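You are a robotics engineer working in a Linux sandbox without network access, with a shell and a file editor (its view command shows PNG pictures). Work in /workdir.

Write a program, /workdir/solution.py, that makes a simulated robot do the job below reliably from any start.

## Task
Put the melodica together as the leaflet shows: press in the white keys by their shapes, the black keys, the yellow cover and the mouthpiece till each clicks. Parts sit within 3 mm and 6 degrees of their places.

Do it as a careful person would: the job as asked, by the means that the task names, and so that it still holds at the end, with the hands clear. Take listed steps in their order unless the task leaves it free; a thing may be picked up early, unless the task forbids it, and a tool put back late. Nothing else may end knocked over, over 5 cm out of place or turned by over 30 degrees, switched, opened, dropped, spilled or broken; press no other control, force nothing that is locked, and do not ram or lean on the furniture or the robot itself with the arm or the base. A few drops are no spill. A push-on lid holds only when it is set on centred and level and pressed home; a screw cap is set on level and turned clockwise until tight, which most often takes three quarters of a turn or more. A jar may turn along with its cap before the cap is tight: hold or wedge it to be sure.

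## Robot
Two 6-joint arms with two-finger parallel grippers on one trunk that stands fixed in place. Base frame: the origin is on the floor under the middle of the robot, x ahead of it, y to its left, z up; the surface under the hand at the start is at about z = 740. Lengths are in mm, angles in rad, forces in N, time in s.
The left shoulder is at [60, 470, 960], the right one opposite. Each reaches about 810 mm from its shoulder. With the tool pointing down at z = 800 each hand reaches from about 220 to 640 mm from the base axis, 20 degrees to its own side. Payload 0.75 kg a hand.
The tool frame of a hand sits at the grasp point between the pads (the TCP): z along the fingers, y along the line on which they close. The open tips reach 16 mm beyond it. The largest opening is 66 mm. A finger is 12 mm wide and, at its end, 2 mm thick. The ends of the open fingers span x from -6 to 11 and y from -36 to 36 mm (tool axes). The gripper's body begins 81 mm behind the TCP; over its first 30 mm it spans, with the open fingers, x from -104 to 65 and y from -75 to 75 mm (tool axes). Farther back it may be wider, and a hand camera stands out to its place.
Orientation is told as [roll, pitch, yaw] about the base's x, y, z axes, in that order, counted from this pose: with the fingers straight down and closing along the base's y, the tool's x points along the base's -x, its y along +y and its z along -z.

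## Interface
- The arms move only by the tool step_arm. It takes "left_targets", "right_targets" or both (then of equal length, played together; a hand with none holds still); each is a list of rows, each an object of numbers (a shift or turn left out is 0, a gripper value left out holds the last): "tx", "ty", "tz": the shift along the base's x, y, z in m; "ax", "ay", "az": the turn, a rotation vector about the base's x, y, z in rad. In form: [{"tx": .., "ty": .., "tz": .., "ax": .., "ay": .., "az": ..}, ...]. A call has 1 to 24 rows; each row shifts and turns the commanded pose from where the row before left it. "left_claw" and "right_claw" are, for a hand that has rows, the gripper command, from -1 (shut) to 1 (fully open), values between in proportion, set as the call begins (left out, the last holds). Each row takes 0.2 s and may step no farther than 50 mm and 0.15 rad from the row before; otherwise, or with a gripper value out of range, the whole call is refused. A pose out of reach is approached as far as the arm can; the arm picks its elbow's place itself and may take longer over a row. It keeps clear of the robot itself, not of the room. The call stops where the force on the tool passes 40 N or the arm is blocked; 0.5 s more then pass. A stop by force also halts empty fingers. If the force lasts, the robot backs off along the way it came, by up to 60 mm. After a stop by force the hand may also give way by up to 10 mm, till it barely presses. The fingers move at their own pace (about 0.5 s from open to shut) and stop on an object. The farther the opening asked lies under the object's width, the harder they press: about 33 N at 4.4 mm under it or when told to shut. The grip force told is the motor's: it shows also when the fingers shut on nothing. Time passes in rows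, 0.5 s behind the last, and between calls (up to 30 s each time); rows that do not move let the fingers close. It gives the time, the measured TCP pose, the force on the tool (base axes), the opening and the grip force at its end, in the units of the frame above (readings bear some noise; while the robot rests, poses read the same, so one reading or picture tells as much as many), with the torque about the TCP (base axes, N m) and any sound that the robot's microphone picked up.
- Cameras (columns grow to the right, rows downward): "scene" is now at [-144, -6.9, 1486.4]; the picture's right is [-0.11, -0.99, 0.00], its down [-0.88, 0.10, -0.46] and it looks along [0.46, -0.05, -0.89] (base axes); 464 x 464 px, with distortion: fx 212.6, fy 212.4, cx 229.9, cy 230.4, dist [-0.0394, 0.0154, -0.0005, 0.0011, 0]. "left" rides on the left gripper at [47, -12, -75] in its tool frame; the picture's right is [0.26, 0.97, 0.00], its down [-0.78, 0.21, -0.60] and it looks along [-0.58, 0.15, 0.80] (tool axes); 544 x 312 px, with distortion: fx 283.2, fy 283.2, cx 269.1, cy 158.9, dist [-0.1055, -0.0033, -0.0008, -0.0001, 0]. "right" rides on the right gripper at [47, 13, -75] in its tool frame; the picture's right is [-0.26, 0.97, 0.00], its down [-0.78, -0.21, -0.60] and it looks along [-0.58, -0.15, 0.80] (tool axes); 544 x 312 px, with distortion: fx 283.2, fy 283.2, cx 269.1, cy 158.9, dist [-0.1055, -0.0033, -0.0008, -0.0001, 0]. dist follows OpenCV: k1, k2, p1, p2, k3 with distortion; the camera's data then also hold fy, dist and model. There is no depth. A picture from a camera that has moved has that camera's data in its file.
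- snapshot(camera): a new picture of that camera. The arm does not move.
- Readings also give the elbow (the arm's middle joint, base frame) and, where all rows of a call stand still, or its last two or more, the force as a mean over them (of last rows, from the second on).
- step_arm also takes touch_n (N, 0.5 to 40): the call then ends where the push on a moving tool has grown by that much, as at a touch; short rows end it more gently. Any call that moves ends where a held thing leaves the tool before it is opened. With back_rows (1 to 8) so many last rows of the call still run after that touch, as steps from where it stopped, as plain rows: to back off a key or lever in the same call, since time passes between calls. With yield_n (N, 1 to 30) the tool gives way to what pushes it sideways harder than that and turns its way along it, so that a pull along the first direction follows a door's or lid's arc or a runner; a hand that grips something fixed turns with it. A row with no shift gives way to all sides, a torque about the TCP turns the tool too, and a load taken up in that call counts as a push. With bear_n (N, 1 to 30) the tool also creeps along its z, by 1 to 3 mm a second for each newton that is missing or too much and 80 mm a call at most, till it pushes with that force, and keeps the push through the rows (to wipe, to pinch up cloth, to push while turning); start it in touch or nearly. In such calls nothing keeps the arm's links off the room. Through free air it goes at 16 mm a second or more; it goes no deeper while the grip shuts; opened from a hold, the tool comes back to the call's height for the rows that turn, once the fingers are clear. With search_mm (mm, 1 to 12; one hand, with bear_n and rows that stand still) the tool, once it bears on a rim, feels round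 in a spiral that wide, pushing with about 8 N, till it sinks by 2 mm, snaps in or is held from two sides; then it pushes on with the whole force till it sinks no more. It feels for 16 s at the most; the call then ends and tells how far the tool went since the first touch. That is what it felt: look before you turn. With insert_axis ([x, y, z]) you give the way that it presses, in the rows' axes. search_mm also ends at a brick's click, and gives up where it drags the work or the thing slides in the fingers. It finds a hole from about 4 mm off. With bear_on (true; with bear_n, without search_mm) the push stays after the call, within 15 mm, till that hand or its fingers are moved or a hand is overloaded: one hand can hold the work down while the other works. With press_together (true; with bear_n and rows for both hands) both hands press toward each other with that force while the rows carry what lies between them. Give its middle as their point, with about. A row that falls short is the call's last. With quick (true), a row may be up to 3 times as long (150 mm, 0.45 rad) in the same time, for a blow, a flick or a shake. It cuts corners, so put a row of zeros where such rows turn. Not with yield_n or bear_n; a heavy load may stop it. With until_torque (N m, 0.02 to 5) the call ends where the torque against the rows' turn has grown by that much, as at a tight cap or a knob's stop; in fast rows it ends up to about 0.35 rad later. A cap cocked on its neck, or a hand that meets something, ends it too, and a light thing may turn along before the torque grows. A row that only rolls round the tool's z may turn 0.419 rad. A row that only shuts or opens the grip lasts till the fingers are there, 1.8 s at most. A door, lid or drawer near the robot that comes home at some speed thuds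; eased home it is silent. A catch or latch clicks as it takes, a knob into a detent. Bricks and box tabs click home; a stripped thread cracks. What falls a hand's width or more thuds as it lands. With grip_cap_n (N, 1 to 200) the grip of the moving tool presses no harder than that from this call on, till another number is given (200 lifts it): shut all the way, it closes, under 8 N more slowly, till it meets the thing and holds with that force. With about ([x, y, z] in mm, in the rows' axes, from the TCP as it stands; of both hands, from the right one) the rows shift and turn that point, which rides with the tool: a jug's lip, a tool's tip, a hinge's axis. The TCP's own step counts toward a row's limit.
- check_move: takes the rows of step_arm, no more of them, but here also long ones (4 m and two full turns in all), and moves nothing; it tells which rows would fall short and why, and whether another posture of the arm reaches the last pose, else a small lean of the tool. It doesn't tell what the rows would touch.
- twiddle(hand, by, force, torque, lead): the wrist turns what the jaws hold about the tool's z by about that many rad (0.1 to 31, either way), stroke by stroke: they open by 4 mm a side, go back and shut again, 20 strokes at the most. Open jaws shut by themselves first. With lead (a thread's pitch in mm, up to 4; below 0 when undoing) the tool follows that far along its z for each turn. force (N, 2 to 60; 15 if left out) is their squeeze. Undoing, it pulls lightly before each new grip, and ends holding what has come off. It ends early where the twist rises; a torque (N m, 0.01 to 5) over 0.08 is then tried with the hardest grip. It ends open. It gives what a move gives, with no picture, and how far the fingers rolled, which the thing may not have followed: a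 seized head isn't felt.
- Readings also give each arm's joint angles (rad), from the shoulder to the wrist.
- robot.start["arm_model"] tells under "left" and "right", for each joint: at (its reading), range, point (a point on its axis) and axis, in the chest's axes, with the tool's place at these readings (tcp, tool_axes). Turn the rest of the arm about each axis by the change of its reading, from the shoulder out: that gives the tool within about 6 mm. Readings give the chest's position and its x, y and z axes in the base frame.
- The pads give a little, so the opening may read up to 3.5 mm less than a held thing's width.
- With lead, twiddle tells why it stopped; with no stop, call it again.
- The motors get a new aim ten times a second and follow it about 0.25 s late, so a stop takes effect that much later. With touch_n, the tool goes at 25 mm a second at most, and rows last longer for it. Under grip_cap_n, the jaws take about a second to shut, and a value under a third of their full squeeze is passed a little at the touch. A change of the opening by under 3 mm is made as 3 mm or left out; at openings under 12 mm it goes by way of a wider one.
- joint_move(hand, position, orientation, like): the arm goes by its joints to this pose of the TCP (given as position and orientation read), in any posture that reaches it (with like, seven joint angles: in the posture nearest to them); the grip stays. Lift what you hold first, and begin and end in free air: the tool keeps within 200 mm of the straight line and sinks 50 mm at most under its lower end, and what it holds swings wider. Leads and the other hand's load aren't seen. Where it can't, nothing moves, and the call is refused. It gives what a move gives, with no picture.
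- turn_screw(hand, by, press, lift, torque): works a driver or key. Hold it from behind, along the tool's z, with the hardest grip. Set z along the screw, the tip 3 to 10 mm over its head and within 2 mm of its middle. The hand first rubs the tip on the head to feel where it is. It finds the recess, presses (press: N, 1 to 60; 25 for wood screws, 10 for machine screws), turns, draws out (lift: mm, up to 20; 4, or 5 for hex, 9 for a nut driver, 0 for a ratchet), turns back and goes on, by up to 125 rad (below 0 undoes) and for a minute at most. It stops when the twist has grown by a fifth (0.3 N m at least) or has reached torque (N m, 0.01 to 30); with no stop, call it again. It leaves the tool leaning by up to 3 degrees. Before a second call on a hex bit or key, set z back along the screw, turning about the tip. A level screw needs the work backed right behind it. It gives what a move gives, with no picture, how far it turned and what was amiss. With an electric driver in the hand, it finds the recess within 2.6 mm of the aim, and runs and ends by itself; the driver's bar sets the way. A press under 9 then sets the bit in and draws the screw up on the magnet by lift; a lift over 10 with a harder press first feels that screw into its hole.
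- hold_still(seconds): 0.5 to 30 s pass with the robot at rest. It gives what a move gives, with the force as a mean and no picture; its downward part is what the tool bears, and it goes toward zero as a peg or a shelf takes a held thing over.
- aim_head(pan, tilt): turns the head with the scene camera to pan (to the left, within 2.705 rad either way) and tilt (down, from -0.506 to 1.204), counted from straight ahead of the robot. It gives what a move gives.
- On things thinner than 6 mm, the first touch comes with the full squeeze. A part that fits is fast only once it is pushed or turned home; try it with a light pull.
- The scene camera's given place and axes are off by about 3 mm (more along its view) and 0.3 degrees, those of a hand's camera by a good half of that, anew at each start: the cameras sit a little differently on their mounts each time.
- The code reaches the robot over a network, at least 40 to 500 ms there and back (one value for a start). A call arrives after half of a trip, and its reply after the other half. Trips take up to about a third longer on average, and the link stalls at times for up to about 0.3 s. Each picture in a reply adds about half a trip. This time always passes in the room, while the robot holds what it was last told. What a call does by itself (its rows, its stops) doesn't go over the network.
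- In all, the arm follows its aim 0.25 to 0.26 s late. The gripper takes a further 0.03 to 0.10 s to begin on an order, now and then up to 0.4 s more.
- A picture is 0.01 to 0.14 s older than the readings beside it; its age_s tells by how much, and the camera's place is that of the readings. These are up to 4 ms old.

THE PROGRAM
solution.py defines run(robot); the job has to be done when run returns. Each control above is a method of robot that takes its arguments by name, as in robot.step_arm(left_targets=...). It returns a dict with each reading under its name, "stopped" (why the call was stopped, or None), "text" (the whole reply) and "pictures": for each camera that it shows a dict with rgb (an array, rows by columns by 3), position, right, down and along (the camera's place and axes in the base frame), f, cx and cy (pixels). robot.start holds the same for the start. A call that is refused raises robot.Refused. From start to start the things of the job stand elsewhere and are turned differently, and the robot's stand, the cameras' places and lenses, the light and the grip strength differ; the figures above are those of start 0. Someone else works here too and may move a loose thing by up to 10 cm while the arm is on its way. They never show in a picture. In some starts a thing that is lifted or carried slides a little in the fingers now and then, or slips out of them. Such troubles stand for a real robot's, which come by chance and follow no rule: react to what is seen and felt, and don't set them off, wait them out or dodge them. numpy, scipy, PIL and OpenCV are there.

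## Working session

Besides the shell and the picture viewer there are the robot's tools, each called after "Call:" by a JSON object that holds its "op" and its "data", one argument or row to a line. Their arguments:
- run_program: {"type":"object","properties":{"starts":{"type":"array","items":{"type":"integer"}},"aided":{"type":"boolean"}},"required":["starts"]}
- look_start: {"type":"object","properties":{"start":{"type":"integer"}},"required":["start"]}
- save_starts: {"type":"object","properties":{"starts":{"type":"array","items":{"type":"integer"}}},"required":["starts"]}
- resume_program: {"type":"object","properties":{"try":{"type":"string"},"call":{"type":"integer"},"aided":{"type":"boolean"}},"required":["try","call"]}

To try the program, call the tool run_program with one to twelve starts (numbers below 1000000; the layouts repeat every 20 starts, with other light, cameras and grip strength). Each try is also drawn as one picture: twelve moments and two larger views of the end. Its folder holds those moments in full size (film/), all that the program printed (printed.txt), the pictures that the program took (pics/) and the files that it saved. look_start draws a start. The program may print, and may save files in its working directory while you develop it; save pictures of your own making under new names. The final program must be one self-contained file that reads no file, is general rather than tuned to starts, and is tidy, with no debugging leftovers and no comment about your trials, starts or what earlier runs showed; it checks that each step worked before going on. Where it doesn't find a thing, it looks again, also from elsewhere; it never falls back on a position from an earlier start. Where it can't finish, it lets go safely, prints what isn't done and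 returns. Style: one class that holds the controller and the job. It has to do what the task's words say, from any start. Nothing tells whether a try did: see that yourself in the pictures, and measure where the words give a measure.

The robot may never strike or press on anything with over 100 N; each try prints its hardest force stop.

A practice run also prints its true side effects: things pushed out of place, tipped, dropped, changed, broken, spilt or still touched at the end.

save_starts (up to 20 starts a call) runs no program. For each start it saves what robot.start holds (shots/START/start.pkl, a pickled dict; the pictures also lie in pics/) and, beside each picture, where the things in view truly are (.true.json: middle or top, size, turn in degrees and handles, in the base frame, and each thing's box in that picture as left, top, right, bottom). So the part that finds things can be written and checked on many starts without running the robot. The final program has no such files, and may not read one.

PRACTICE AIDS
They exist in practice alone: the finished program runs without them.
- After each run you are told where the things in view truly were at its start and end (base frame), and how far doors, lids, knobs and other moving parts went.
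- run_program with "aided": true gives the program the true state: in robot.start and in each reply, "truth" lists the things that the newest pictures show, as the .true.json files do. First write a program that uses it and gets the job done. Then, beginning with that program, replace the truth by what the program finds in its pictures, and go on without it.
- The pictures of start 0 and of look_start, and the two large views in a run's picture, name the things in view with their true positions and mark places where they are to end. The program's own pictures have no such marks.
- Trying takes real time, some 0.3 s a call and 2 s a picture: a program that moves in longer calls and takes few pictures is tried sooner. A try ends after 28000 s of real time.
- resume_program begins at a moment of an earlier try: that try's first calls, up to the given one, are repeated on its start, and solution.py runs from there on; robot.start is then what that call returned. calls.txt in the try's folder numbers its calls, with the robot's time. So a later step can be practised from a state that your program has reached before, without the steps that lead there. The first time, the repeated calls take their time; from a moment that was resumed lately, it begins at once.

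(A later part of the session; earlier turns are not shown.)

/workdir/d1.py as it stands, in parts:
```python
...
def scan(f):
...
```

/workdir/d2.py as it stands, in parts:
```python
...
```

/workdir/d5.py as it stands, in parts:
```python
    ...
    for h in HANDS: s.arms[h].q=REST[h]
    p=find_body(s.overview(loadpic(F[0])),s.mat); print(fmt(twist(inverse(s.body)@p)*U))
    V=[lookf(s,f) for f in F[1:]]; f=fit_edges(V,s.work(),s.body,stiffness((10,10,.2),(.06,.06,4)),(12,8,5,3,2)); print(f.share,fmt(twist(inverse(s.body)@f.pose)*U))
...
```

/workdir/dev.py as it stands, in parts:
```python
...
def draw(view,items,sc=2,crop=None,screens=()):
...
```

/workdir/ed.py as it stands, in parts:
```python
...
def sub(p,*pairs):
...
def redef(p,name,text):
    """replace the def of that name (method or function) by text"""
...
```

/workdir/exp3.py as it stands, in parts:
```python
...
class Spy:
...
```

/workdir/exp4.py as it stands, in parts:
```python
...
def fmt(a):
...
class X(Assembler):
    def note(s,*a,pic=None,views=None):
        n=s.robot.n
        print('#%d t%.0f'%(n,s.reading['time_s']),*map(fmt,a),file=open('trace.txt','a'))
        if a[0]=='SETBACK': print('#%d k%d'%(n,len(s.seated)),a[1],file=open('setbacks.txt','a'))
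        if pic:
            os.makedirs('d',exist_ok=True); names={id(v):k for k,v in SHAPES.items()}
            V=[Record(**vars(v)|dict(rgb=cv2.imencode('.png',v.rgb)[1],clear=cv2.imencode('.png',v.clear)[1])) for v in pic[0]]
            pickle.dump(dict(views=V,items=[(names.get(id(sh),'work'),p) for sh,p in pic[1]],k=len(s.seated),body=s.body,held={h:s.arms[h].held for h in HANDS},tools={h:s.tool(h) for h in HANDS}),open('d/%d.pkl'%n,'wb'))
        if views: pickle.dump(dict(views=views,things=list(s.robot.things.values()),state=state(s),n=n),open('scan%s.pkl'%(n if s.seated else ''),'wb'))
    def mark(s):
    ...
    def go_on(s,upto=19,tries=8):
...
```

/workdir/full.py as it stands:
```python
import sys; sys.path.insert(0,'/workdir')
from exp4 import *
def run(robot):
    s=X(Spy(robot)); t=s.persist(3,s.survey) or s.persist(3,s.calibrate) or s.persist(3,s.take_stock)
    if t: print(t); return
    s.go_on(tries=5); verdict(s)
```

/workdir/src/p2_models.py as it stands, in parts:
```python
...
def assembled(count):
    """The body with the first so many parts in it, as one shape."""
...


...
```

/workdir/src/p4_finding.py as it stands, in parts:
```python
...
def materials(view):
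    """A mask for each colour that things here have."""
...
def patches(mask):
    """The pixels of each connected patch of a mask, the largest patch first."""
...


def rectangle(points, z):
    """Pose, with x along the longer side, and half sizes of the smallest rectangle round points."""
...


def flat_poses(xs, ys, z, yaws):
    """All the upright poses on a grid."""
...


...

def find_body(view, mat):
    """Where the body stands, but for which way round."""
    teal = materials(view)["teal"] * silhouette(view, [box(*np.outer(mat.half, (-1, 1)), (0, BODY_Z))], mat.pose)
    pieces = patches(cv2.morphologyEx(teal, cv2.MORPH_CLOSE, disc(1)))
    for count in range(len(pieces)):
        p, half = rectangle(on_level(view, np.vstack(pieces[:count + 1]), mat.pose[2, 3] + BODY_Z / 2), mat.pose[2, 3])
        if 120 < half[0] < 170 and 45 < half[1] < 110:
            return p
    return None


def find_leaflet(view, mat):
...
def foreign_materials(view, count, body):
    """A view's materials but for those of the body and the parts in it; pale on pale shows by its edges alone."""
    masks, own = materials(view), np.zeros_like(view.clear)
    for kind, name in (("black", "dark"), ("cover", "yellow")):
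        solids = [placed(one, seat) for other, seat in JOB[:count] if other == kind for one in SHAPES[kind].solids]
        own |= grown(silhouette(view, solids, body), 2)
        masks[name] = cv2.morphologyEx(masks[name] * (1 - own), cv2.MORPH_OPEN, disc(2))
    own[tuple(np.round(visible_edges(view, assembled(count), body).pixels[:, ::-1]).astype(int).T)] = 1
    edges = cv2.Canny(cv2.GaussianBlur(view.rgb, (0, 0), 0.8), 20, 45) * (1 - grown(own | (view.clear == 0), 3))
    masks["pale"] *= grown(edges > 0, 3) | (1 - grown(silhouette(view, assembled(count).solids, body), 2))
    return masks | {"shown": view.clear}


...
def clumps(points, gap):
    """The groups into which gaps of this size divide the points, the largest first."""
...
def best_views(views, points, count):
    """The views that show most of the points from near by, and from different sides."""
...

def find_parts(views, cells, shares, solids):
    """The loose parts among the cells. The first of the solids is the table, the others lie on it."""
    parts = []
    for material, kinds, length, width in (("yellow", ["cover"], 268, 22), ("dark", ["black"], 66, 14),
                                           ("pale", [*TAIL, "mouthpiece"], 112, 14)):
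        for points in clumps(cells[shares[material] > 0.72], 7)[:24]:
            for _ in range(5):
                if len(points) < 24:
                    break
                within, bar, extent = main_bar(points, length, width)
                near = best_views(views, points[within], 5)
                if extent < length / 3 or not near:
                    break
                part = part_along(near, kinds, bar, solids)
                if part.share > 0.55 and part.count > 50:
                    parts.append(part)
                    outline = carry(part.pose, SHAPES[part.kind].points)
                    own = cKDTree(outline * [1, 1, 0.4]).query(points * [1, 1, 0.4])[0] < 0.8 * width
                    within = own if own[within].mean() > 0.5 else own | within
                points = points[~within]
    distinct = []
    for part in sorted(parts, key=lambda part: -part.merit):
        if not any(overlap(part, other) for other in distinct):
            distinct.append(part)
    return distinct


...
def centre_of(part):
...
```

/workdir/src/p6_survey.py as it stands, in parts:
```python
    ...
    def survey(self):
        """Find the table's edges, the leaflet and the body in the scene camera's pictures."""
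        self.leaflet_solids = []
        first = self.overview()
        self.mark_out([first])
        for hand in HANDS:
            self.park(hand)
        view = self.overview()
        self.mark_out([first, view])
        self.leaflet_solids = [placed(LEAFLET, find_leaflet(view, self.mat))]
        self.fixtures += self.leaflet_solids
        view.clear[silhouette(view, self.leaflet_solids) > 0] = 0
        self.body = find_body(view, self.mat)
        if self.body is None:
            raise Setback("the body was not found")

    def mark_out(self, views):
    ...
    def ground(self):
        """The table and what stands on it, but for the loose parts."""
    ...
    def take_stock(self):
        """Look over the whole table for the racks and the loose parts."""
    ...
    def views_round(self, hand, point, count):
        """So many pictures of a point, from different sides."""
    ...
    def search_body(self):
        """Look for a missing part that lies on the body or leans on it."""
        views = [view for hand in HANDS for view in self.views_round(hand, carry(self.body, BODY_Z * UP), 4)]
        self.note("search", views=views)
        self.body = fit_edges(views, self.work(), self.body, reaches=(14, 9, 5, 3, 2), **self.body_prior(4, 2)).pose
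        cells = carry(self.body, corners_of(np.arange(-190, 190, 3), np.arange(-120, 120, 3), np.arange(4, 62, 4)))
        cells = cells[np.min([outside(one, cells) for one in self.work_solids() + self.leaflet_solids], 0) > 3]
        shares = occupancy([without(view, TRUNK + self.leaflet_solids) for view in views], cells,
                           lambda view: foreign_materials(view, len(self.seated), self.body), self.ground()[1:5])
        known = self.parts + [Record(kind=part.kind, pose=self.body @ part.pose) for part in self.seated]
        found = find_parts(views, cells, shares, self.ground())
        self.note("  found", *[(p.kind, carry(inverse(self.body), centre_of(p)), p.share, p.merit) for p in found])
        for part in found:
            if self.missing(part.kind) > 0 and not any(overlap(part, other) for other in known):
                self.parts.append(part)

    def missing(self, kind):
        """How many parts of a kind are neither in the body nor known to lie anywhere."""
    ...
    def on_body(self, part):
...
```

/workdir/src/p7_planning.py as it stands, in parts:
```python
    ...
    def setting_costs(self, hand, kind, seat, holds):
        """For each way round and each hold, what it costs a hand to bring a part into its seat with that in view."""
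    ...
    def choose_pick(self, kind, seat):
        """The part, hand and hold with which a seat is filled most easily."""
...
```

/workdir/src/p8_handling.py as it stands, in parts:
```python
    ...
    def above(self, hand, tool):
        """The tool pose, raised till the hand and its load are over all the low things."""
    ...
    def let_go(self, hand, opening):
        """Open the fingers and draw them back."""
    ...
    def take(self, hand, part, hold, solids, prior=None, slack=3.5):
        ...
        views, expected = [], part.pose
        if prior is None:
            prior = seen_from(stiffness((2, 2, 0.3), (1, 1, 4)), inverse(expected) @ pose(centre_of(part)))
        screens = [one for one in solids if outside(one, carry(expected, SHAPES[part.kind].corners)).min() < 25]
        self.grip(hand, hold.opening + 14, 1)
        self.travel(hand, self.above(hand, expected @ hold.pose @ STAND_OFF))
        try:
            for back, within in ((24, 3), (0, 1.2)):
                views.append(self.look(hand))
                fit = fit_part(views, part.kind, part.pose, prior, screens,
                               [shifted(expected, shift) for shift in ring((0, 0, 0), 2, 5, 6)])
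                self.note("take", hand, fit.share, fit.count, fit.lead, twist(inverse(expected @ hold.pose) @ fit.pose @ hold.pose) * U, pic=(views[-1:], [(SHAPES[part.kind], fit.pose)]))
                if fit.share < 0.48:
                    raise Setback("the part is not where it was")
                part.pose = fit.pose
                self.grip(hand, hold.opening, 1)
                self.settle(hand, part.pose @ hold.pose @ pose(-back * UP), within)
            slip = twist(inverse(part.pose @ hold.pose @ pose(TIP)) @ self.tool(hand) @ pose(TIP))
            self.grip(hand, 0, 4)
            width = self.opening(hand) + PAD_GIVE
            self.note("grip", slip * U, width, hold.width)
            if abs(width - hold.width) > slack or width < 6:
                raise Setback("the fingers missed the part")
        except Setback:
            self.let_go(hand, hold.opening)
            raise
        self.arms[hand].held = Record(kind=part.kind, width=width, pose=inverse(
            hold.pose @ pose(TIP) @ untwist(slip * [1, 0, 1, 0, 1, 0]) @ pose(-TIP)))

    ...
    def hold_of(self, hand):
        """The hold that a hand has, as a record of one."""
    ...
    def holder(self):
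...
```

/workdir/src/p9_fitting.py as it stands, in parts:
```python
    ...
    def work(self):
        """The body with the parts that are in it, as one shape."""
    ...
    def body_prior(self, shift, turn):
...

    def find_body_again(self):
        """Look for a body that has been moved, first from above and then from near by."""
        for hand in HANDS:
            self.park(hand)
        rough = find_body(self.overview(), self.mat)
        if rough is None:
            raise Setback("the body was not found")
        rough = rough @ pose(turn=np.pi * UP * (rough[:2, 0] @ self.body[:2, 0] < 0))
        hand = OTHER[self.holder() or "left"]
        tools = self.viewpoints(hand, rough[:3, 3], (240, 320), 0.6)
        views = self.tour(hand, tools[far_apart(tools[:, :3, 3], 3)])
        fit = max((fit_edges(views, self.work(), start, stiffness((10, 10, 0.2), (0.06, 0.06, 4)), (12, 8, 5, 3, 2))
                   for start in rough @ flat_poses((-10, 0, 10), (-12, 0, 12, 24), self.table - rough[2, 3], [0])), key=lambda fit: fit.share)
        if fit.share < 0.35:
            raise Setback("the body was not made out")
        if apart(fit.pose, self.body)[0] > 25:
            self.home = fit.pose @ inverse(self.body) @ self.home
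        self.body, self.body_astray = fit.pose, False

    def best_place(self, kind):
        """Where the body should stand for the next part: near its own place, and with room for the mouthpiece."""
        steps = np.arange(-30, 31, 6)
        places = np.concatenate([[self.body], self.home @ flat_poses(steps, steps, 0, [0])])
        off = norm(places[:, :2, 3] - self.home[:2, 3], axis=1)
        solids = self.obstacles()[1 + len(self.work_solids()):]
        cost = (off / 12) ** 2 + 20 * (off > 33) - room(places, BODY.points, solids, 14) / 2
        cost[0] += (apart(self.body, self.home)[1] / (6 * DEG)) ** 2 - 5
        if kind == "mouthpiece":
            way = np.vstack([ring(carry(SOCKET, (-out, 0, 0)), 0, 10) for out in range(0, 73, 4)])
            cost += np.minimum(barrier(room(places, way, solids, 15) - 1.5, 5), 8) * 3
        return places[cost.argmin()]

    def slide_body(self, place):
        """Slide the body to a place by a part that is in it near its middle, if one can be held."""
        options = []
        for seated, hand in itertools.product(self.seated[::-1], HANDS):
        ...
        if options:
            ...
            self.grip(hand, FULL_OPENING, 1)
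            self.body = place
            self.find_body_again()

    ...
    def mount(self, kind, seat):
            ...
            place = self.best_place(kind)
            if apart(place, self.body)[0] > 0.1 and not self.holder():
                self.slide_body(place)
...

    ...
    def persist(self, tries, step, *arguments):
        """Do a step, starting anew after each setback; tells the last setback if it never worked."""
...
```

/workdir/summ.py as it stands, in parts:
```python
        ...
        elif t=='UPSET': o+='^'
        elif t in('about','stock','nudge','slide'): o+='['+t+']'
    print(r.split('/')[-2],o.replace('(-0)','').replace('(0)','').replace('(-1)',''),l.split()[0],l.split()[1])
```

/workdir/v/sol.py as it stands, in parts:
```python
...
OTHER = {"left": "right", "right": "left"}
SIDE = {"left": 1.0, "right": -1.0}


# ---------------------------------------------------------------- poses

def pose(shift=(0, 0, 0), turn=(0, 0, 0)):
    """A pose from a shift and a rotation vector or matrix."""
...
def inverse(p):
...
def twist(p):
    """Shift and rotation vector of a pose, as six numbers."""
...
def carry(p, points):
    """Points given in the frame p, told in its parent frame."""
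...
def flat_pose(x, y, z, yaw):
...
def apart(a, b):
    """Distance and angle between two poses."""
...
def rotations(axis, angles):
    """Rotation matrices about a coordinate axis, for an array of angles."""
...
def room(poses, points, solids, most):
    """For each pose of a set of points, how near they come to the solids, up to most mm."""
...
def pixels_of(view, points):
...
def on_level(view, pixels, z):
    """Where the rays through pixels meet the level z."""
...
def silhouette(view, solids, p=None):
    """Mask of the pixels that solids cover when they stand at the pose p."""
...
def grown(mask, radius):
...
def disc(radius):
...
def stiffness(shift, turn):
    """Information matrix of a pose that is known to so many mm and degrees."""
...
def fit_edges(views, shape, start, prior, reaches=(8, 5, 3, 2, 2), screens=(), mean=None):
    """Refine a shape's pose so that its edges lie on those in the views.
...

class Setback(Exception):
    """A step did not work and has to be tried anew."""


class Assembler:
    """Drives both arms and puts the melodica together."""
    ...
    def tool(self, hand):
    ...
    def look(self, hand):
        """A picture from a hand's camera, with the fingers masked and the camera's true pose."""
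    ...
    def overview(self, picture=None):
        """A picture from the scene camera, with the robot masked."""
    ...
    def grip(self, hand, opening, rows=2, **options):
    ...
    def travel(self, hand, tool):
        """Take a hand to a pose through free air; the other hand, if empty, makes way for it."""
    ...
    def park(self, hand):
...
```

View /workdir/v/a.png

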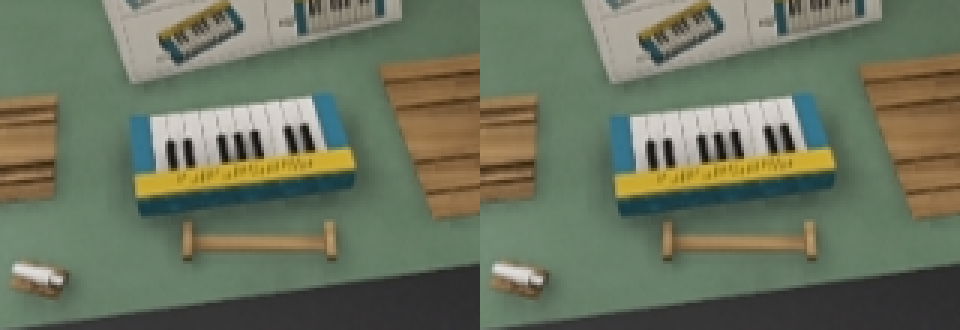

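```bash
cd /workdir; cat > /tmp/e.py <<'EOF'
from ed import *
redef('p4','find_body','''
def find_body(view, mat):
    """Where the body stands, but for which way round."""
    teal = materials(view)["teal"] * silhouette(view, [box(*np.outer(mat.half, (-1, 1)), (0, BODY_Z))], mat.pose)
    pieces, z = patches(cv2.morphologyEx(teal, cv2.MORPH_CLOSE, disc(1))), mat.pose[2, 3]
    outlines = [rectangle(on_level(view, np.vstack(pieces[:last + 1]), z + BODY_Z / 2), z) for last in range(len(pieces))]
    outlines = [(norm(half - (140, 75)), p) for p, half in outlines if 120 < half[0] < 170 and 45 < half[1] < 110]
    if not outlines:
        raise Setback("the body was not found")
    return min(outlines, key=lambda outline: outline[0])[1]
''')
sub('p5','''class Setback(Exception):
    """A step did not work and has to be tried anew."""


''','','''                views.append(self.look(hand))
        return views
''','''                views.append(self.look(hand))
        if not views:
            raise Setback("the %s camera cannot get there" % hand)
        return views
''')
sub('p1','''SIDE = {"left": 1.0, "right": -1.0}
''','''SIDE = {"left": 1.0, "right": -1.0}


class Setback(Exception):
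    """A step did not work and has to be tried anew."""
''')
sub('p6','''        if self.body is None:
            raise Setback("the body was not found")
''','')
redef('p9','find_body_again','''
    def find_body_again(self):
        """Look for a body that has been moved, first from above and then from near by."""
        for hand in HANDS:
            self.park(hand)
        rough = find_body(self.overview(), self.mat)
        rough = rough @ flat_pose(0, 0, self.table - rough[2, 3], np.pi * (rough[:2, 0] @ self.body[:2, 0] < 0))
        views = self.views_round(OTHER[self.holder() or "left"], carry(rough, BODY_Z * UP), 3)
        fit = max((fit_edges(views, self.work(), start, stiffness((10, 10, 0.2), (0.06, 0.06, 4)), (12, 8, 5, 3, 2))
                   for start in [self.body, *rough @ flat_poses((-10, 0, 10), (-12, 0, 12, 24), 0, [0])]),
                  key=lambda fit: fit.share)
        self.note("again", fit.share, twist(inverse(self.body) @ fit.pose) * U, twist(inverse(rough) @ fit.pose) * U)
        if fit.share < 0.35:
            raise Setback("the body was not made out")
        if apart(fit.pose, self.body)[0] > 25:
            self.home = fit.pose @ inverse(self.body) @ self.home
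        self.body, self.body_astray = fit.pose, False
''')
sub('p9','room(places, BODY.points, solids, 14) / 2','room(places, BODY.points, solids, 14) / 3','** 2 - 5\n','** 2 - 6\n',
'''            self.body = place
            self.find_body_again()''','''            self.body, self.body_astray = self.tool(hand) @ inverse(grasp), True
            self.let_go(hand, hold.opening)
            self.find_body_again()''','''            self.let_go(hand, hold.opening)
            self.grip(hand, FULL_OPENING, 1)
''','',
'if apart(place, self.body)[0] > 0.1 and not self.holder():','if apart(place, self.body)[0] > 0.1 and not (self.holder() or self.doubts):')
EOF
PYTHONPATH=. python /tmp/e.py; python d5.py | tail -2; python d2.py | cut -c1-80 | head -5; python summ.py 028 x | sed -E 's/:[^|]*//g'
cat > drop.py <<'EOF'
import sys; sys.path.insert(0,'/workdir')
from exp4 import *
class D(X):
    def insert(s,hand,seat):
        k=len(s.seated)
        if k in s.drops:
            s.drops.remove(k); held=s.arms[hand].held; kind=held.kind
            seat=seat@SYMMETRY[kind][s.setting_costs(hand,kind,seat,s.hold_of(hand)).argmin()]
            t=s.above(hand,s.body@seat@inverse(held.pose)); r=s.dice
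            t=pose(t[:3,3]+np.r_[r.uniform(-25,25,2),10]+s.body[:3,0]*(90 if kind=='mouthpiece' else 0),rotations(2,r.uniform(-.4,.4))@t[:3,:3])
            s.travel(hand,t); s.note('DROP'); s.arms[hand].held=None; s.grip(hand,50,3); s.arms[hand].held=held; s.grip(hand,0,5)
        X.insert(s,hand,seat)
def run(robot):
    s=D(Spy(robot)); k=int(os.getcwd().split('start')[1]); s.drops=list(range(k%3,19,3))
    t=s.persist(3,s.survey) or s.persist(3,s.calibrate) or s.persist(3,s.take_stock)
    if t: print(t); return
    s.go_on(tries=5)
EOF
sed -i "s/open('scan%s.pkl'%(n if s.seated else '')/open('scan%s.pkl'%(n if s.seated or s.racks else '')/" exp4.py; sed -i "s/'nudge','slide')/'nudge','slide','search','DROP','again')/" summ.py; sed -i 's/; verdict(s)//' full.py; cp drop.py solution.py
```

```text
[-3.4 -7.7 0.4 0.0 0.0 -0.3]
0.7880225520955249 [0.4 -0.5 -0.2 0.1 0.0 0.1]
runs/027_start1/pics/001_scene.png [1.2 17.8 0.0 0.0 0.0 179.1]
runs/027_start1/pics/004_scene.png [1.2 20.9 0.0 0.0 0.0 177.7]
runs/027_start1/pics/1096_scene.png [-1.9 -19.5 0.0 0.0 0.0 179.1]
runs/027_start1/pics/1097_scene.png [-1.8 -19.4 0.0 0.0 0.0 179.1]
runs/027_start1/pics/1098_scene.png [-2.1 -19.4 0.0 0.0 0.0 179.1]
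028_start0 [stock] |0#112|1#158|2#190|3#220|4#283|5#324|6#365|7#396|8#447|9#507|10#548|11#592|12#636|13#711|14#772|15#831|16#921|17#1007|17#1085|18#1121|19#1187
028_start7 [stock] |0#113|1#193|2#235|3#293|4#358|5#398|6#431|7#463|8#506|9#533|10#575|11#613|12#654|13#715|14#772|15#861|16#917|16#929|17#1026|18#1104|19#1171
028_start11 [stock] |0#114|1#154|2#185|3#216|4#257|5#291|6#341|7#374|8#417|9#468|10#533|11#588|12#643|13#687|14#744|15#803|16#865|17#943|18#992|18#1011|19#1067
028_start15 [stock] |0#111|1#169|2#220|3#267|4#326|5#373|6#422|7#472|8#510|9#537|10#574|11#617|12#653|13#693|14#724|15#784|16#873|17#978|18#1014|19#1075
```

```bash
cd /workdir; python - <<'EOF'
from ed import *
sub('p9','self.body, self.body_astray = self.tool(hand) @ inverse(grasp), True','self.body, self.body_astray = place, True')
EOF
python d1.py runs/028_start0/scan.pkl; cat > d6.py <<'EOF'
from d1 import *
s,d=scan('runs/028_start0/scan.pkl'); s.take_stock(); V=best_views(d['views'],carry(s.body,BODY.corners),8); s.views_round=lambda h,p,c:[v for v in V if v.hand==h]
s.note=lambda *a,**k:print(*map(fmt,a)); t=time.time(); s.search_body(); print(time.time()-t, [s.missing(k) for k in SHAPES]); t=time.time(); c=s.choose_pick(*JOB[0]); print(time.time()-t)
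s.seated=[Record(kind=k,pose=p) for k,p in JOB[:17]]; s.parts=[p for p in s.parts if p.kind in STANDS]; c=s.choose_pick(*JOB[17]); print(c[1],c[2].cost,[carry(h.pose,TIP) for h in c[2].holds])
EOF
python d6.py
```

```text
runs/028_start0/scan.pkl cpu 15 LLLMMMMRRRbbbbbbbcm [0.64, 0.84] min share 0.74
search
  found (R [173.5 72.1 22.9] 0.95 0.54) (M [183.4 -67.6 23.3] 0.86 0.48) (mouthpiece [57.9 41.8 20.1] 0.67 0.09)
9.08656907081604 [0, 0, 0, 0, 0, 0]
2.088998556137085
right 5.982736854121466 [array([-14.33,   0.  ,   3.33])]
```

```bash
cd /workdir; python - <<'EOF'
from ed import *
sub('p6','if self.missing(part.kind) > 0 and not any(','if part.merit > 0.18 and self.missing(part.kind) > 0 and not any(')
EOF
```

```text
(no output)
```

Call:
{"op": "run_program", "data": {
  "starts": [8,12,13,16],
  "aided": true
}}

```text
start 8: the program ran to its end; ended at 1350 s after 811 calls; force stops 0; side effects: none; picture: runs/030_start8/film.png
truly, at the start (base frame, mm): melodica body middle [453.0, -18.0, 758.0], turned -90.0 degrees; white melodica key middle [311.0, -391.0, 758.0], turned -84.0 degrees; white melodica key middle [297.0, -257.0, 758.0], turned -84.0 degrees; white melodica key middle [472.0, -327.0, 759.0], turned 101.0 degrees; white melodica key middle [399.0, -547.0, 750.0], turned 92.0 degrees; white melodica key middle [302.0, -302.0, 758.0], turned -84.0 degrees; white melodica key middle [451.0, -377.0, 758.0], turned -84.0 degrees; white melodica key middle [437.0, -243.0, 758.0], turned -84.0 degrees; white melodica key middle [288.0, -357.0, 758.0], turned -85.0 degrees; white melodica key middle [592.0, -461.0, 750.0], turned -157.0 degrees; white melodica key middle [441.0, -288.0, 758.0], turned -84.0 degrees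; black melodica key middle [396.0, 466.0, 745.0], turned 126.0 degrees; black melodica key middle [364.0, 355.0, 745.0], turned -36.0 degrees; black melodica key middle [435.0, 295.0, 763.0], turned -90.0 degrees; black melodica key middle [460.0, 219.0, 747.0], turned -90.0 degrees; black melodica key middle [646.0, 447.0, 745.0], turned -128.0 degrees
truly, at the end (base frame, mm): melodica body middle [451.0, -13.0, 758.0], turned -90.0 degrees; white melodica key middle [444.0, 19.0, 765.0], turned -90.0 degrees; white melodica key middle [444.0, 62.0, 766.0], turned -90.0 degrees; white melodica key middle [472.0, -327.0, 759.0], turned 101.0 degrees; white melodica key middle [399.0, -547.0, 750.0], turned 92.0 degrees; white melodica key middle [302.0, -302.0, 758.0], turned -84.0 degrees; white melodica key middle [382.0, -203.0, 751.0], turned 97.0 degrees; white melodica key middle [445.0, -49.0, 774.0], turned 106.0 degrees; white melodica key middle [444.0, 84.0, 765.0], turned -90.0 degrees; white melodica key middle [444.0, -2.0, 766.0], turned -90.0 degrees; white melodica key middle [444.0, 41.0, 766.0], turned -90.0 degrees; black melodica key middle [396.0, 466.0, 745.0], turned 126.0 degrees; black melodica key middle [364.0, 355.0, 745.0], turned -36.0 degrees; black melodica key middle [435.0, 295.0, 763.0], turned -90.0 degrees; black melodica key middle [460.0, 219.0, 747.0], turned -90.0 degrees; black melodica key middle [646.0, 447.0, 745.0], turned -128.0 degrees
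Stopped: the part has shifted in the fingers. Not in place: 5 x white key, 7 x black key, 1 x cover, 1 x mouthpiece.

start 12: the program ran to its end; ended at 825 s after 423 calls; force stops 0; side effects: none; picture: runs/030_start12/film.png
truly, at the start (base frame, mm): melodica body middle [466.0, -67.0, 758.0], turned -91.0 degrees; white melodica key middle [332.0, -405.0, 758.0], turned -91.0 degrees; white melodica key middle [335.0, -270.0, 758.0], turned -91.0 degrees; white melodica key middle [522.0, -357.0, 756.0], turned -92.0 degrees; white melodica key middle [332.0, -450.0, 758.0], turned -91.0 degrees; white melodica key middle [334.0, -315.0, 758.0], turned -91.0 degrees; white melodica key middle [492.0, -424.0, 759.0], turned 86.0 degrees; white melodica key middle [475.0, -273.0, 758.0], turned -91.0 degrees; white melodica key middle [333.0, -360.0, 758.0], turned -91.0 degrees; white melodica key middle [432.0, -548.0, 750.0], turned -139.0 degrees; white melodica key middle [474.0, -318.0, 758.0], turned -91.0 degrees; black melodica key middle [491.0, 374.0, 763.0], turned -88.0 degrees; black melodica key middle [492.0, 329.0, 763.0], turned -88.0 degrees; black melodica key middle [354.0, 275.0, 745.0], turned 25.0 degrees; black melodica key middle [385.0, 169.0, 745.0], turned 86.0 degrees; black melodica key middle [587.0, 377.0, 763.0], turned -88.0 degrees
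truly, at the end (base frame, mm): 
Stopped: the part is not where it was. Not in place: 7 x white key, 7 x black key, 1 x cover, 1 x mouthpiece.

start 13: the program ran to its end; ended at 1505 s after 891 calls; force stops 3, the hardest at 42 N; side effects: none; picture: runs/030_start13/film.png
truly, at the start (base frame, mm): melodica body middle [497.0, -35.0, 758.0], turned -85.0 degrees; white melodica key middle [322.0, -357.0, 758.0], turned -89.0 degrees; white melodica key middle [319.0, -222.0, 758.0], turned -89.0 degrees; white melodica key middle [461.0, -309.0, 758.0], turned -89.0 degrees; white melodica key middle [358.0, -528.0, 750.0], turned -155.0 degrees; white melodica key middle [320.0, -267.0, 758.0], turned -89.0 degrees; white melodica key middle [462.0, -354.0, 758.0], turned -89.0 degrees; white melodica key middle [459.0, -219.0, 758.0], turned -89.0 degrees; white melodica key middle [321.0, -312.0, 758.0], turned -89.0 degrees; white melodica key middle [586.0, -525.0, 750.0], turned -111.0 degrees; white melodica key middle [460.0, -264.0, 758.0], turned -89.0 degrees; black melodica key middle [341.0, 394.0, 745.0], turned -27.0 degrees; black melodica key middle [464.0, 288.0, 763.0], turned -77.0 degrees; black melodica key middle [366.0, 264.0, 745.0], turned 175.0 degrees; black melodica key middle [512.0, 233.0, 750.0], turned -166.0 degrees; black melodica key middle [600.0, 420.0, 745.0], turned 90.0 degrees
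truly, at the end (base frame, mm): melodica body middle [511.0, 0.0, 758.0], turned -87.0 degrees; white melodica key middle [498.0, 96.0, 766.0], turned -87.0 degrees; white melodica key middle [499.0, 74.0, 766.0], turned -87.0 degrees; white melodica key middle [461.0, -309.0, 758.0], turned -89.0 degrees; white melodica key middle [501.0, 32.0, 766.0], turned -87.0 degrees; white melodica key middle [490.0, 103.0, 785.0], turned 179.0 degrees; white melodica key middle [457.0, -478.0, 750.0], turned 57.0 degrees; white melodica key middle [500.0, 53.0, 766.0], turned -87.0 degrees; white melodica key middle [321.0, -312.0, 758.0], turned -89.0 degrees; white melodica key middle [490.0, 7.0, 772.0], turned -85.0 degrees; white melodica key middle [460.0, -264.0, 758.0], turned -89.0 degrees; black melodica key middle [341.0, 394.0, 745.0], turned -27.0 degrees; black melodica key middle [464.0, 288.0, 763.0], turned -77.0 degrees; black melodica key middle [366.0, 264.0, 745.0], turned 175.0 degrees; black melodica key middle [512.0, 233.0, 750.0], turned -166.0 degrees; black melodica key middle [600.0, 420.0, 745.0], turned 90.0 degrees
Stopped: the part did not find its seat. Not in place: 6 x white key, 7 x black key, 1 x cover, 1 x mouthpiece.

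start 16: the program ran to its end; ended at 852 s after 464 calls; force stops 1, the hardest at 40 N; side effects: none; picture: runs/030_start16/film.png
truly, at the start (base frame, mm): melodica body middle [493.0, -29.0, 758.0], turned 73.0 degrees; white melodica key middle [392.0, -413.0, 758.0], turned -88.0 degrees; white melodica key middle [388.0, -278.0, 758.0], turned -88.0 degrees; white melodica key middle [530.0, -364.0, 758.0], turned -88.0 degrees; white melodica key middle [496.0, -564.0, 750.0], turned 4.0 degrees; white melodica key middle [389.0, -323.0, 758.0], turned -88.0 degrees; white melodica key middle [532.0, -409.0, 758.0], turned -88.0 degrees; white melodica key middle [556.0, -272.0, 758.0], turned -96.0 degrees; white melodica key middle [391.0, -368.0, 758.0], turned -88.0 degrees; white melodica key middle [591.0, -509.0, 751.0], turned -88.0 degrees; white melodica key middle [529.0, -319.0, 758.0], turned -88.0 degrees; black melodica key middle [476.0, 426.0, 745.0], turned -23.0 degrees; black melodica key middle [472.0, 287.0, 763.0], turned -92.0 degrees; black melodica key middle [470.0, 242.0, 763.0], turned -92.0 degrees; black melodica key middle [469.0, 197.0, 763.0], turned -92.0 degrees; black melodica key middle [690.0, 245.0, 745.0], turned -50.0 degrees
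truly, at the end (base frame, mm): melodica body middle [485.0, -34.0, 758.0], turned 71.0 degrees; white melodica key middle [392.0, -413.0, 758.0], turned -88.0 degrees; white melodica key middle [361.0, 465.0, 749.0], turned -115.0 degrees; white melodica key middle [530.0, -364.0, 758.0], turned -88.0 degrees; white melodica key middle [461.0, -128.0, 766.0], turned 71.0 degrees; white melodica key middle [477.0, -96.0, 774.0], turned -107.0 degrees; white melodica key middle [532.0, -409.0, 758.0], turned -88.0 degrees; white melodica key middle [556.0, -272.0, 758.0], turned -96.0 degrees; white melodica key middle [391.0, -368.0, 758.0], turned -88.0 degrees; white melodica key middle [591.0, -509.0, 751.0], turned -88.0 degrees; white melodica key middle [529.0, -319.0, 758.0], turned -88.0 degrees; black melodica key middle [476.0, 426.0, 745.0], turned -23.0 degrees; black melodica key middle [472.0, 287.0, 763.0], turned -92.0 degrees; black melodica key middle [470.0, 242.0, 763.0], turned -92.0 degrees; black melodica key middle [469.0, 197.0, 763.0], turned -92.0 degrees; black melodica key middle [690.0, 245.0, 745.0], turned -50.0 degrees
Stopped: the part did not find its seat. Not in place: 9 x white key, 7 x black key, 1 x cover, 1 x mouthpiece.
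```

```bash
cd /workdir; python summ.py 030; grep "found" runs/030*/trace.txt | sed 's/runs.030_//; s/.trace.txt//' | cut -c1-260
```

```text
030_start8 [stock] |0:Lgg..7,(6)12! |1:Mgg..7,12! |2:Rg[DROP]<#240 part slipped out of fingers> |2:[about][search]Rg<#288 fingers missed part> |2:[about][search][stock]Rg.........7,12! |3:Lgg..7,12,12,(7)12! |4:Mg.7,12! |5:Mg[DROP]<#545 part slipped out of fingers> |5:[about][search]Mggg..............................<#686 part did not find its seat> |5:..............................<#741 part did not find its seat> |5:..............................<#800 part did not find its seat> |5:<#805 part has shifted in fingers> |5: #805 t1330
030_start12 [stock] |0:Lgg[DROP]<#146 part slipped out of fingers> |0:[about]Lgg<#192 part has shifted in fingers> |0:gg..7,12,(5)12,17! |1:Mg..7,12! |2:Rg....7,12! |3:Lg[DROP]<#342 part slipped out of fingers> |3:[about][search]Lg<#395 part is not where it was> |3:<#402 part is not where it was> |3:<#409 part is not where it was> |3:<#416 part is not where it was> |3: #416 t804
030_start13 [stock] |0:Lgg<#152 part has shifted in fingers> |0:gg.......7,12,12,(8)12,17! |1:Mgg[DROP]<#255 part slipped out of fingers> |1:[about][search][stock]Mgg............7,12,...7,12,17,12,17,(5)12,17,23,30,(4)12,17,23! |2:Rg....7,12! |3:Lg.........12,(7)12,17! |4:Mg[DROP]<#564 part slipped out of fingers> |4:[about][search][stock]Mg..............................^<#715 part did not find its seat> |4:gg..............................<#799 part did not find its seat> |4:........................^......<#841 part did not find its seat> |4:...................^...........<#884 part did not find its seat> |4: #884 t1484
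030_start16 [stock] |0:Lg..7,(4)12! |1:Mg[DROP]<#170 part slipped out of fingers> |1:[about][search][stock]Mg..............................<#321 part did not find its seat> |1:^<#327 right hand was stopped> |1:..............................<#372 part did not find its seat> |1:g..............................<#456 part did not find its seat> |1: #456 t830
start12:#377 t722   found (L [-5.3 11.2 36.7] 0.88 0.51) (L [-160.3 -30.1 5.9] 0.82 0.42) (M [68.8 114.3 41.3] 0.55 0.22)
start13:#288 t508   found (R [181.0 -52.4 22.5] 0.92 0.53)
start13:#597 t1009   found (mouthpiece [190.6 -41.9 49.0] 0.63 0.21)
start16:#203 t395   found (R [-210.8 -132.3 20.5] 0.95 0.46) (L [-75.0 -6.3 34.7] 0.60 0.21)
start8:#274 t505   found (R [36.6 -7.6 29.7] 0.56 0.22) (black [-199.6 2.4 42.7] 0.59 0.20) (mouthpiece [98.6 26.9 22.6] 0.65 0.09)
start8:#322 t606   found (L [37.5 -3.9 30.3] 0.88 0.34)
start8:#578 t1046   found (M [15.1 -4.9 36.7] 0.81 0.47) (L [42.4 -6.8 30.2] 0.89 0.36)
```

```bash
cd /workdir; ls runs/030*/scan*.pkl; cat > d7.py <<'EOF'
from d1 import *
rows=[]
for f in sys.argv[1:]:
    s,d=scan('runs/030_start%s/scan%s.pkl'%tuple(f.split(':'))); V=d['views']; s.body=fit_edges(V,s.work(),s.body,reaches=(14,9,5,3,2),**s.body_prior(4,2)).pose; r=[]
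    for v in (V[0],V[5]):
        m=foreign_materials(v,len(s.seated),s.body); a=im(v); b=a.copy(); b[m['pale']>0]=b[m['pale']>0]//2+np.uint8([0,0,127]); c=tuple(map(float,pixels_of(v,carry(s.body,[(0,0,30)]))[0]))
        r+=[cv2.getRectSubPix(x,(330,240),c) for x in (a,b)]
    rows.append(np.hstack(r))
cv2.imwrite('v/a.png',np.vstack(rows))
EOF
python d7.py 8:274 13:288 13:597 16:203
```

```text
runs/030_start12/scan.pkl
runs/030_start12/scan377.pkl
runs/030_start13/scan.pkl
runs/030_start13/scan288.pkl
runs/030_start13/scan355.pkl
runs/030_start13/scan597.pkl
runs/030_start13/scan663.pkl
runs/030_start16/scan.pkl
runs/030_start16/scan203.pkl
runs/030_start16/scan269.pkl
runs/030_start8/scan.pkl
runs/030_start8/scan274.pkl
runs/030_start8/scan322.pkl
runs/030_start8/scan390.pkl
runs/030_start8/scan578.pkl
```

View /workdir/v/a.png

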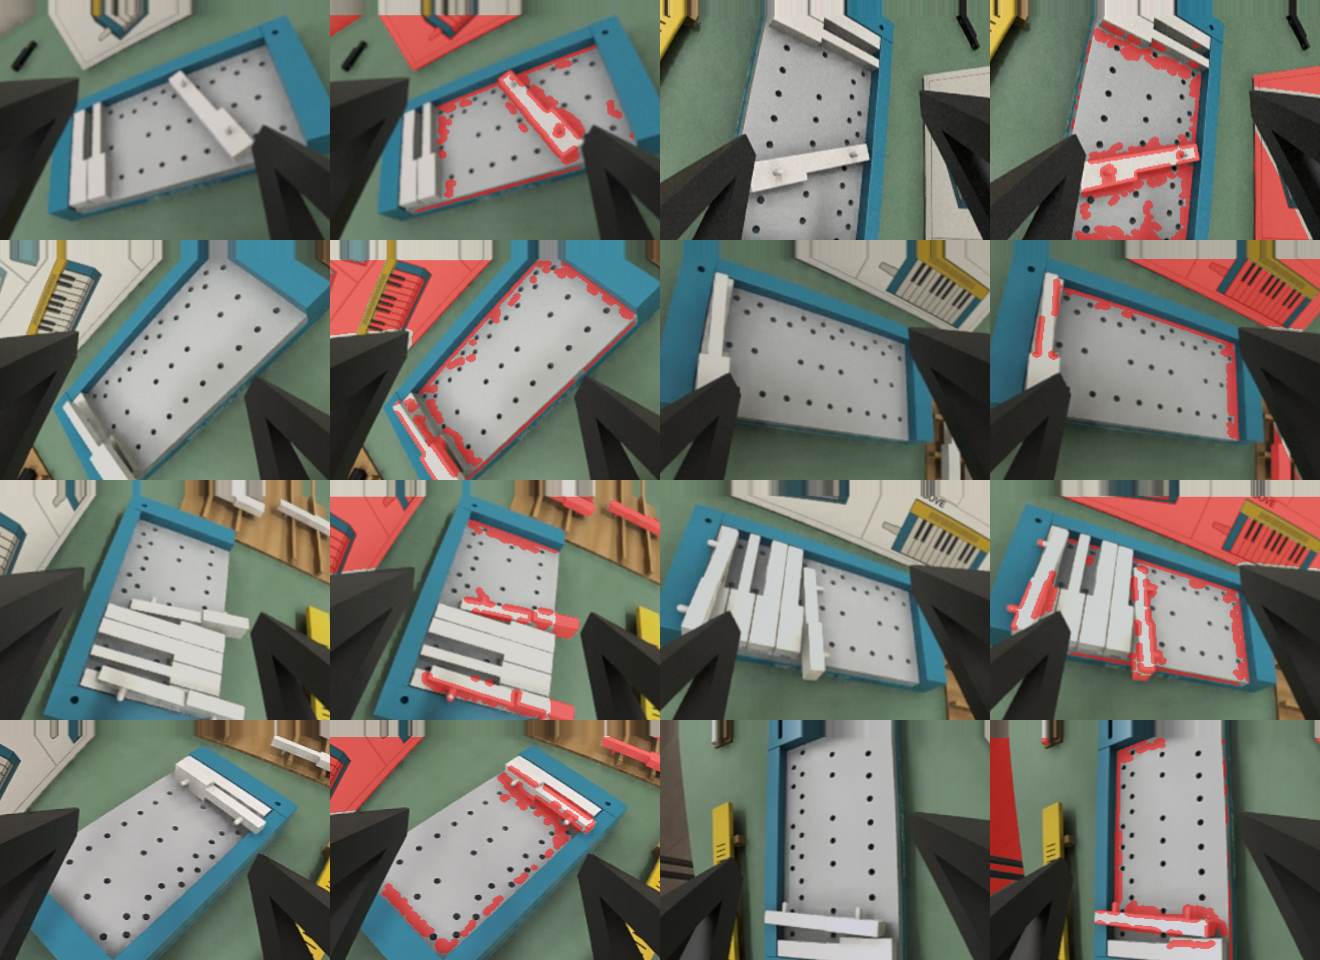

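```bash
cd /workdir; cat > /tmp/e.py <<'EOF'
from ed import *
sub('p4','''    edges = cv2.Canny(cv2.GaussianBlur(view.rgb, (0, 0), 0.8), 20, 45) * (1 - grown(own | (view.clear == 0), 3))
    masks["pale"] *= grown(edges > 0, 3) | (1 - grown(silhouette(view, assembled(count).solids, body), 2))
''','''    edges = cv2.Canny(cv2.GaussianBlur(view.rgb, (0, 0), 0.8), 30, 55) * (1 - grown(own | (view.clear == 0), 3))
    between = cv2.morphologyEx(grown(edges * masks["pale"] > 0, 2), cv2.MORPH_CLOSE, disc(11))
    masks["pale"] *= between | (1 - grown(silhouette(view, assembled(count).solids, body), 2))
''',
'''def find_parts(views, cells, shares, solids):
    """The loose parts among the cells. The first of the solids is the table, the others lie on it."""
    parts = []
    for material, kinds, length, width in (("yellow", ["cover"], 268, 22), ("dark", ["black"], 66, 14),
                                           ("pale", [*TAIL, "mouthpiece"], 112, 14)):
        for points in clumps(cells[shares[material] > 0.72], 7)[:24]:
''','''def find_parts(views, cells, shares, solids, sought=SHAPES, least=0.72):
    """The loose parts among the cells. The first of the solids is the table, the others lie on it."""
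    parts = []
    for material, kinds, length, width in (("yellow", ["cover"], 268, 22), ("dark", ["black"], 66, 14),
                                           ("pale", [*TAIL, "mouthpiece"], 112, 14)):
        kinds = [kind for kind in kinds if kind in sought]
        for points in clumps(cells[shares[material] > least], 7)[:24 * bool(kinds)]:
''')
sub('p6','found = find_parts(views, cells, shares, self.ground())\n        self.note("  f','found = find_parts(views, cells, shares, self.ground(), [kind for kind in SHAPES if self.missing(kind) > 0], 0.55)\n        self.note("  f')
EOF
PYTHONPATH=. python /tmp/e.py; cat > d8.py <<'EOF'
from d1 import *
ims=[]
for f in sys.argv[1:]:
    s,d=scan('runs/%s_start%s/scan%s.pkl'%tuple(f.split(':'))); V=d['views']; s.views_round=lambda h,p,c:[v for v in V if v.hand==h]
    s.note=lambda *a,**k:print(f,*map(fmt,a)) if not k else 0; n=len(s.parts); t=time.time()
    fp=dev.find_parts
    def spy(views,cells,shares,*a):
        print('   cells',[(shares['pale']>x).sum() for x in (.4,.55,.72)],end=' '); return fp(views,cells,shares,*a)
    dev.find_parts=spy; s.search_body(); dev.find_parts=fp; print('   %.0fs'%(time.time()-t),[(p.kind,fmt(p.pose[2,:3])) for p in s.parts[n:]])
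    for p in s.parts[n:]: ims.append(draw(best_views(V,carry(p.pose,SHAPES[p.kind].corners),1)[0],[(SHAPES[p.kind],p.pose)],2,(280,260)))
while len(ims)%5: ims.append(ims[0]*0)
cv2.imwrite('v/a.png',np.vstack([np.hstack(ims[i:i+5]) for i in range(0,len(ims),5)]))
EOF
python d8.py 030:8:{274,322,578} 030:13:{288,597} 030:16:203 030:12:377 | sed 's/np.int64//g'
```

```text
   cells [(4394), (2930), (2018)] 030:8:274   found (R [41.5 -5.4 30.0] 0.90 0.51)
   6s [('R', '[-0.0 0.0 -1.0]')]
   cells [(6468), (4093), (2409)] 030:8:322   found (R [37.5 -3.9 30.3] 0.82 0.44)
   7s [('R', '[-0.0 0.0 -1.0]')]
   cells [(6435), (5253), (4197)] 030:8:578   found (R [42.4 -6.8 30.3] 0.87 0.48)
   7s [('R', '[-0.0 0.0 -1.0]')]
   cells [(8080), (5385), (4026)] 030:13:288   found (M [-98.7 -21.0 51.2] 0.86 0.50) (M [180.9 -52.5 22.7] 0.83 0.45)
   7s [('M', '[-0.0 -0.0 1.0]')]
   cells [(7384), (4812), (2811)] 030:13:597   found (M [-15.0 -26.0 33.8] 0.56 0.23)
   6s [('M', '[1.0 -0.1 -0.0]')]
   cells [(4840), (3292), (2161)] 030:16:203   found (M [-74.3 1.6 37.7] 0.87 0.51)
   5s [('M', '[1.0 0.1 0.0]')]
   cells [(10081), (7030), (4864)] 030:12:377   found (L [-5.3 11.3 36.7] 0.89 0.52) (L [-160.3 -30.1 5.8] 0.82 0.42)
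   9s [('L', '[-0.0 0.1 -1.0]')]
```

```bash
cd /workdir; cat > d9.py <<'EOF'
from d1 import *
f=sys.argv[1]; s,d=scan('runs/%s_start%s/scan%s.pkl'%tuple(f.split(':'))); V=d['views']; s.views_round=lambda h,p,c:[v for v in V if v.hand==h]
pa=dev.part_along; ims=[]
def spy(views,kinds,bar,solids):
    p=pa(views,kinds,bar,solids); b=inverse(s.body)@bar; print(kinds,fmt(b[:3,3]),fmt(b[:3,1]*10),'->',p.kind,fmt(carry(inverse(s.body),centre_of(p))),fmt(p.pose[2,:3]),fmt(p.share),fmt(p.merit))
    if p.merit>.15 and s.on_body(p) and not ims: ims.extend(draw(v,[(SHAPES[p.kind],p.pose)],2,(280,280)) for v in views)
    return p
dev.part_along=spy; s.search_body(); cv2.imwrite('v/a.png',np.hstack(ims))
EOF
python d9.py 030:8:578; python d9.py 030:13:597
```

```text
['black'] [-188.8 -22.2 57.8] [-0.2 10.0 -0.5] -> black [-209.1 -9.0 35.1] [1.0 0.1 -0.0] 0.43 0.10
['M', 'R'] [26.8 -9.7 43.7] [5.0 -8.6 -0.0] -> M [28.1 -10.9 48.4] [-0.7 -0.0 0.7] 0.36 0.07
['M', 'R'] [46.2 -2.3 39.6] [4.7 -8.8 0.1] -> R [42.4 -6.8 30.3] [-0.0 0.0 -1.0] 0.87 0.48
['M', 'R'] [10.9 -24.0 46.2] [4.3 -9.0 -1.2] -> M [7.5 -8.5 46.9] [0.4 0.2 0.9] 0.41 0.11
['M', 'R'] [23.9 41.7 35.1] [-9.9 0.9 0.9] -> R [23.7 41.7 30.2] [0.6 -0.1 0.8] 0.46 0.04
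['M'] [-13.4 -22.6 40.7] [0.5 -10.0 -0.2] -> M [-15.0 -26.0 33.8] [1.0 -0.1 -0.0] 0.56 0.23
['M'] [-100.3 -30.3 47.5] [0.7 10.0 0.6] -> M [-101.3 -31.2 46.9] [-1.0 -0.1 0.0] 0.46 0.14
['M'] [180.0 -56.9 52.7] [0.8 10.0 0.2] -> M [196.8 -46.9 44.0] [-0.2 0.1 -1.0] 0.51 0.15
['M'] [161.4 -63.4 57.8] [0.7 10.0 0.1] -> M [162.9 -75.2 58.8] [-0.3 0.1 0.9] 0.31 0.02
['M'] [41.2 108.0 34.4] [9.9 -0.4 -1.0] -> M [40.9 112.5 26.0] [-0.1 -0.2 1.0] 0.33 0.04
['M'] [95.5 -33.8 33.2] [2.2 9.7 -1.1] -> M [91.0 -36.7 35.3] [-0.2 0.1 1.0] 0.11 -0.15
```

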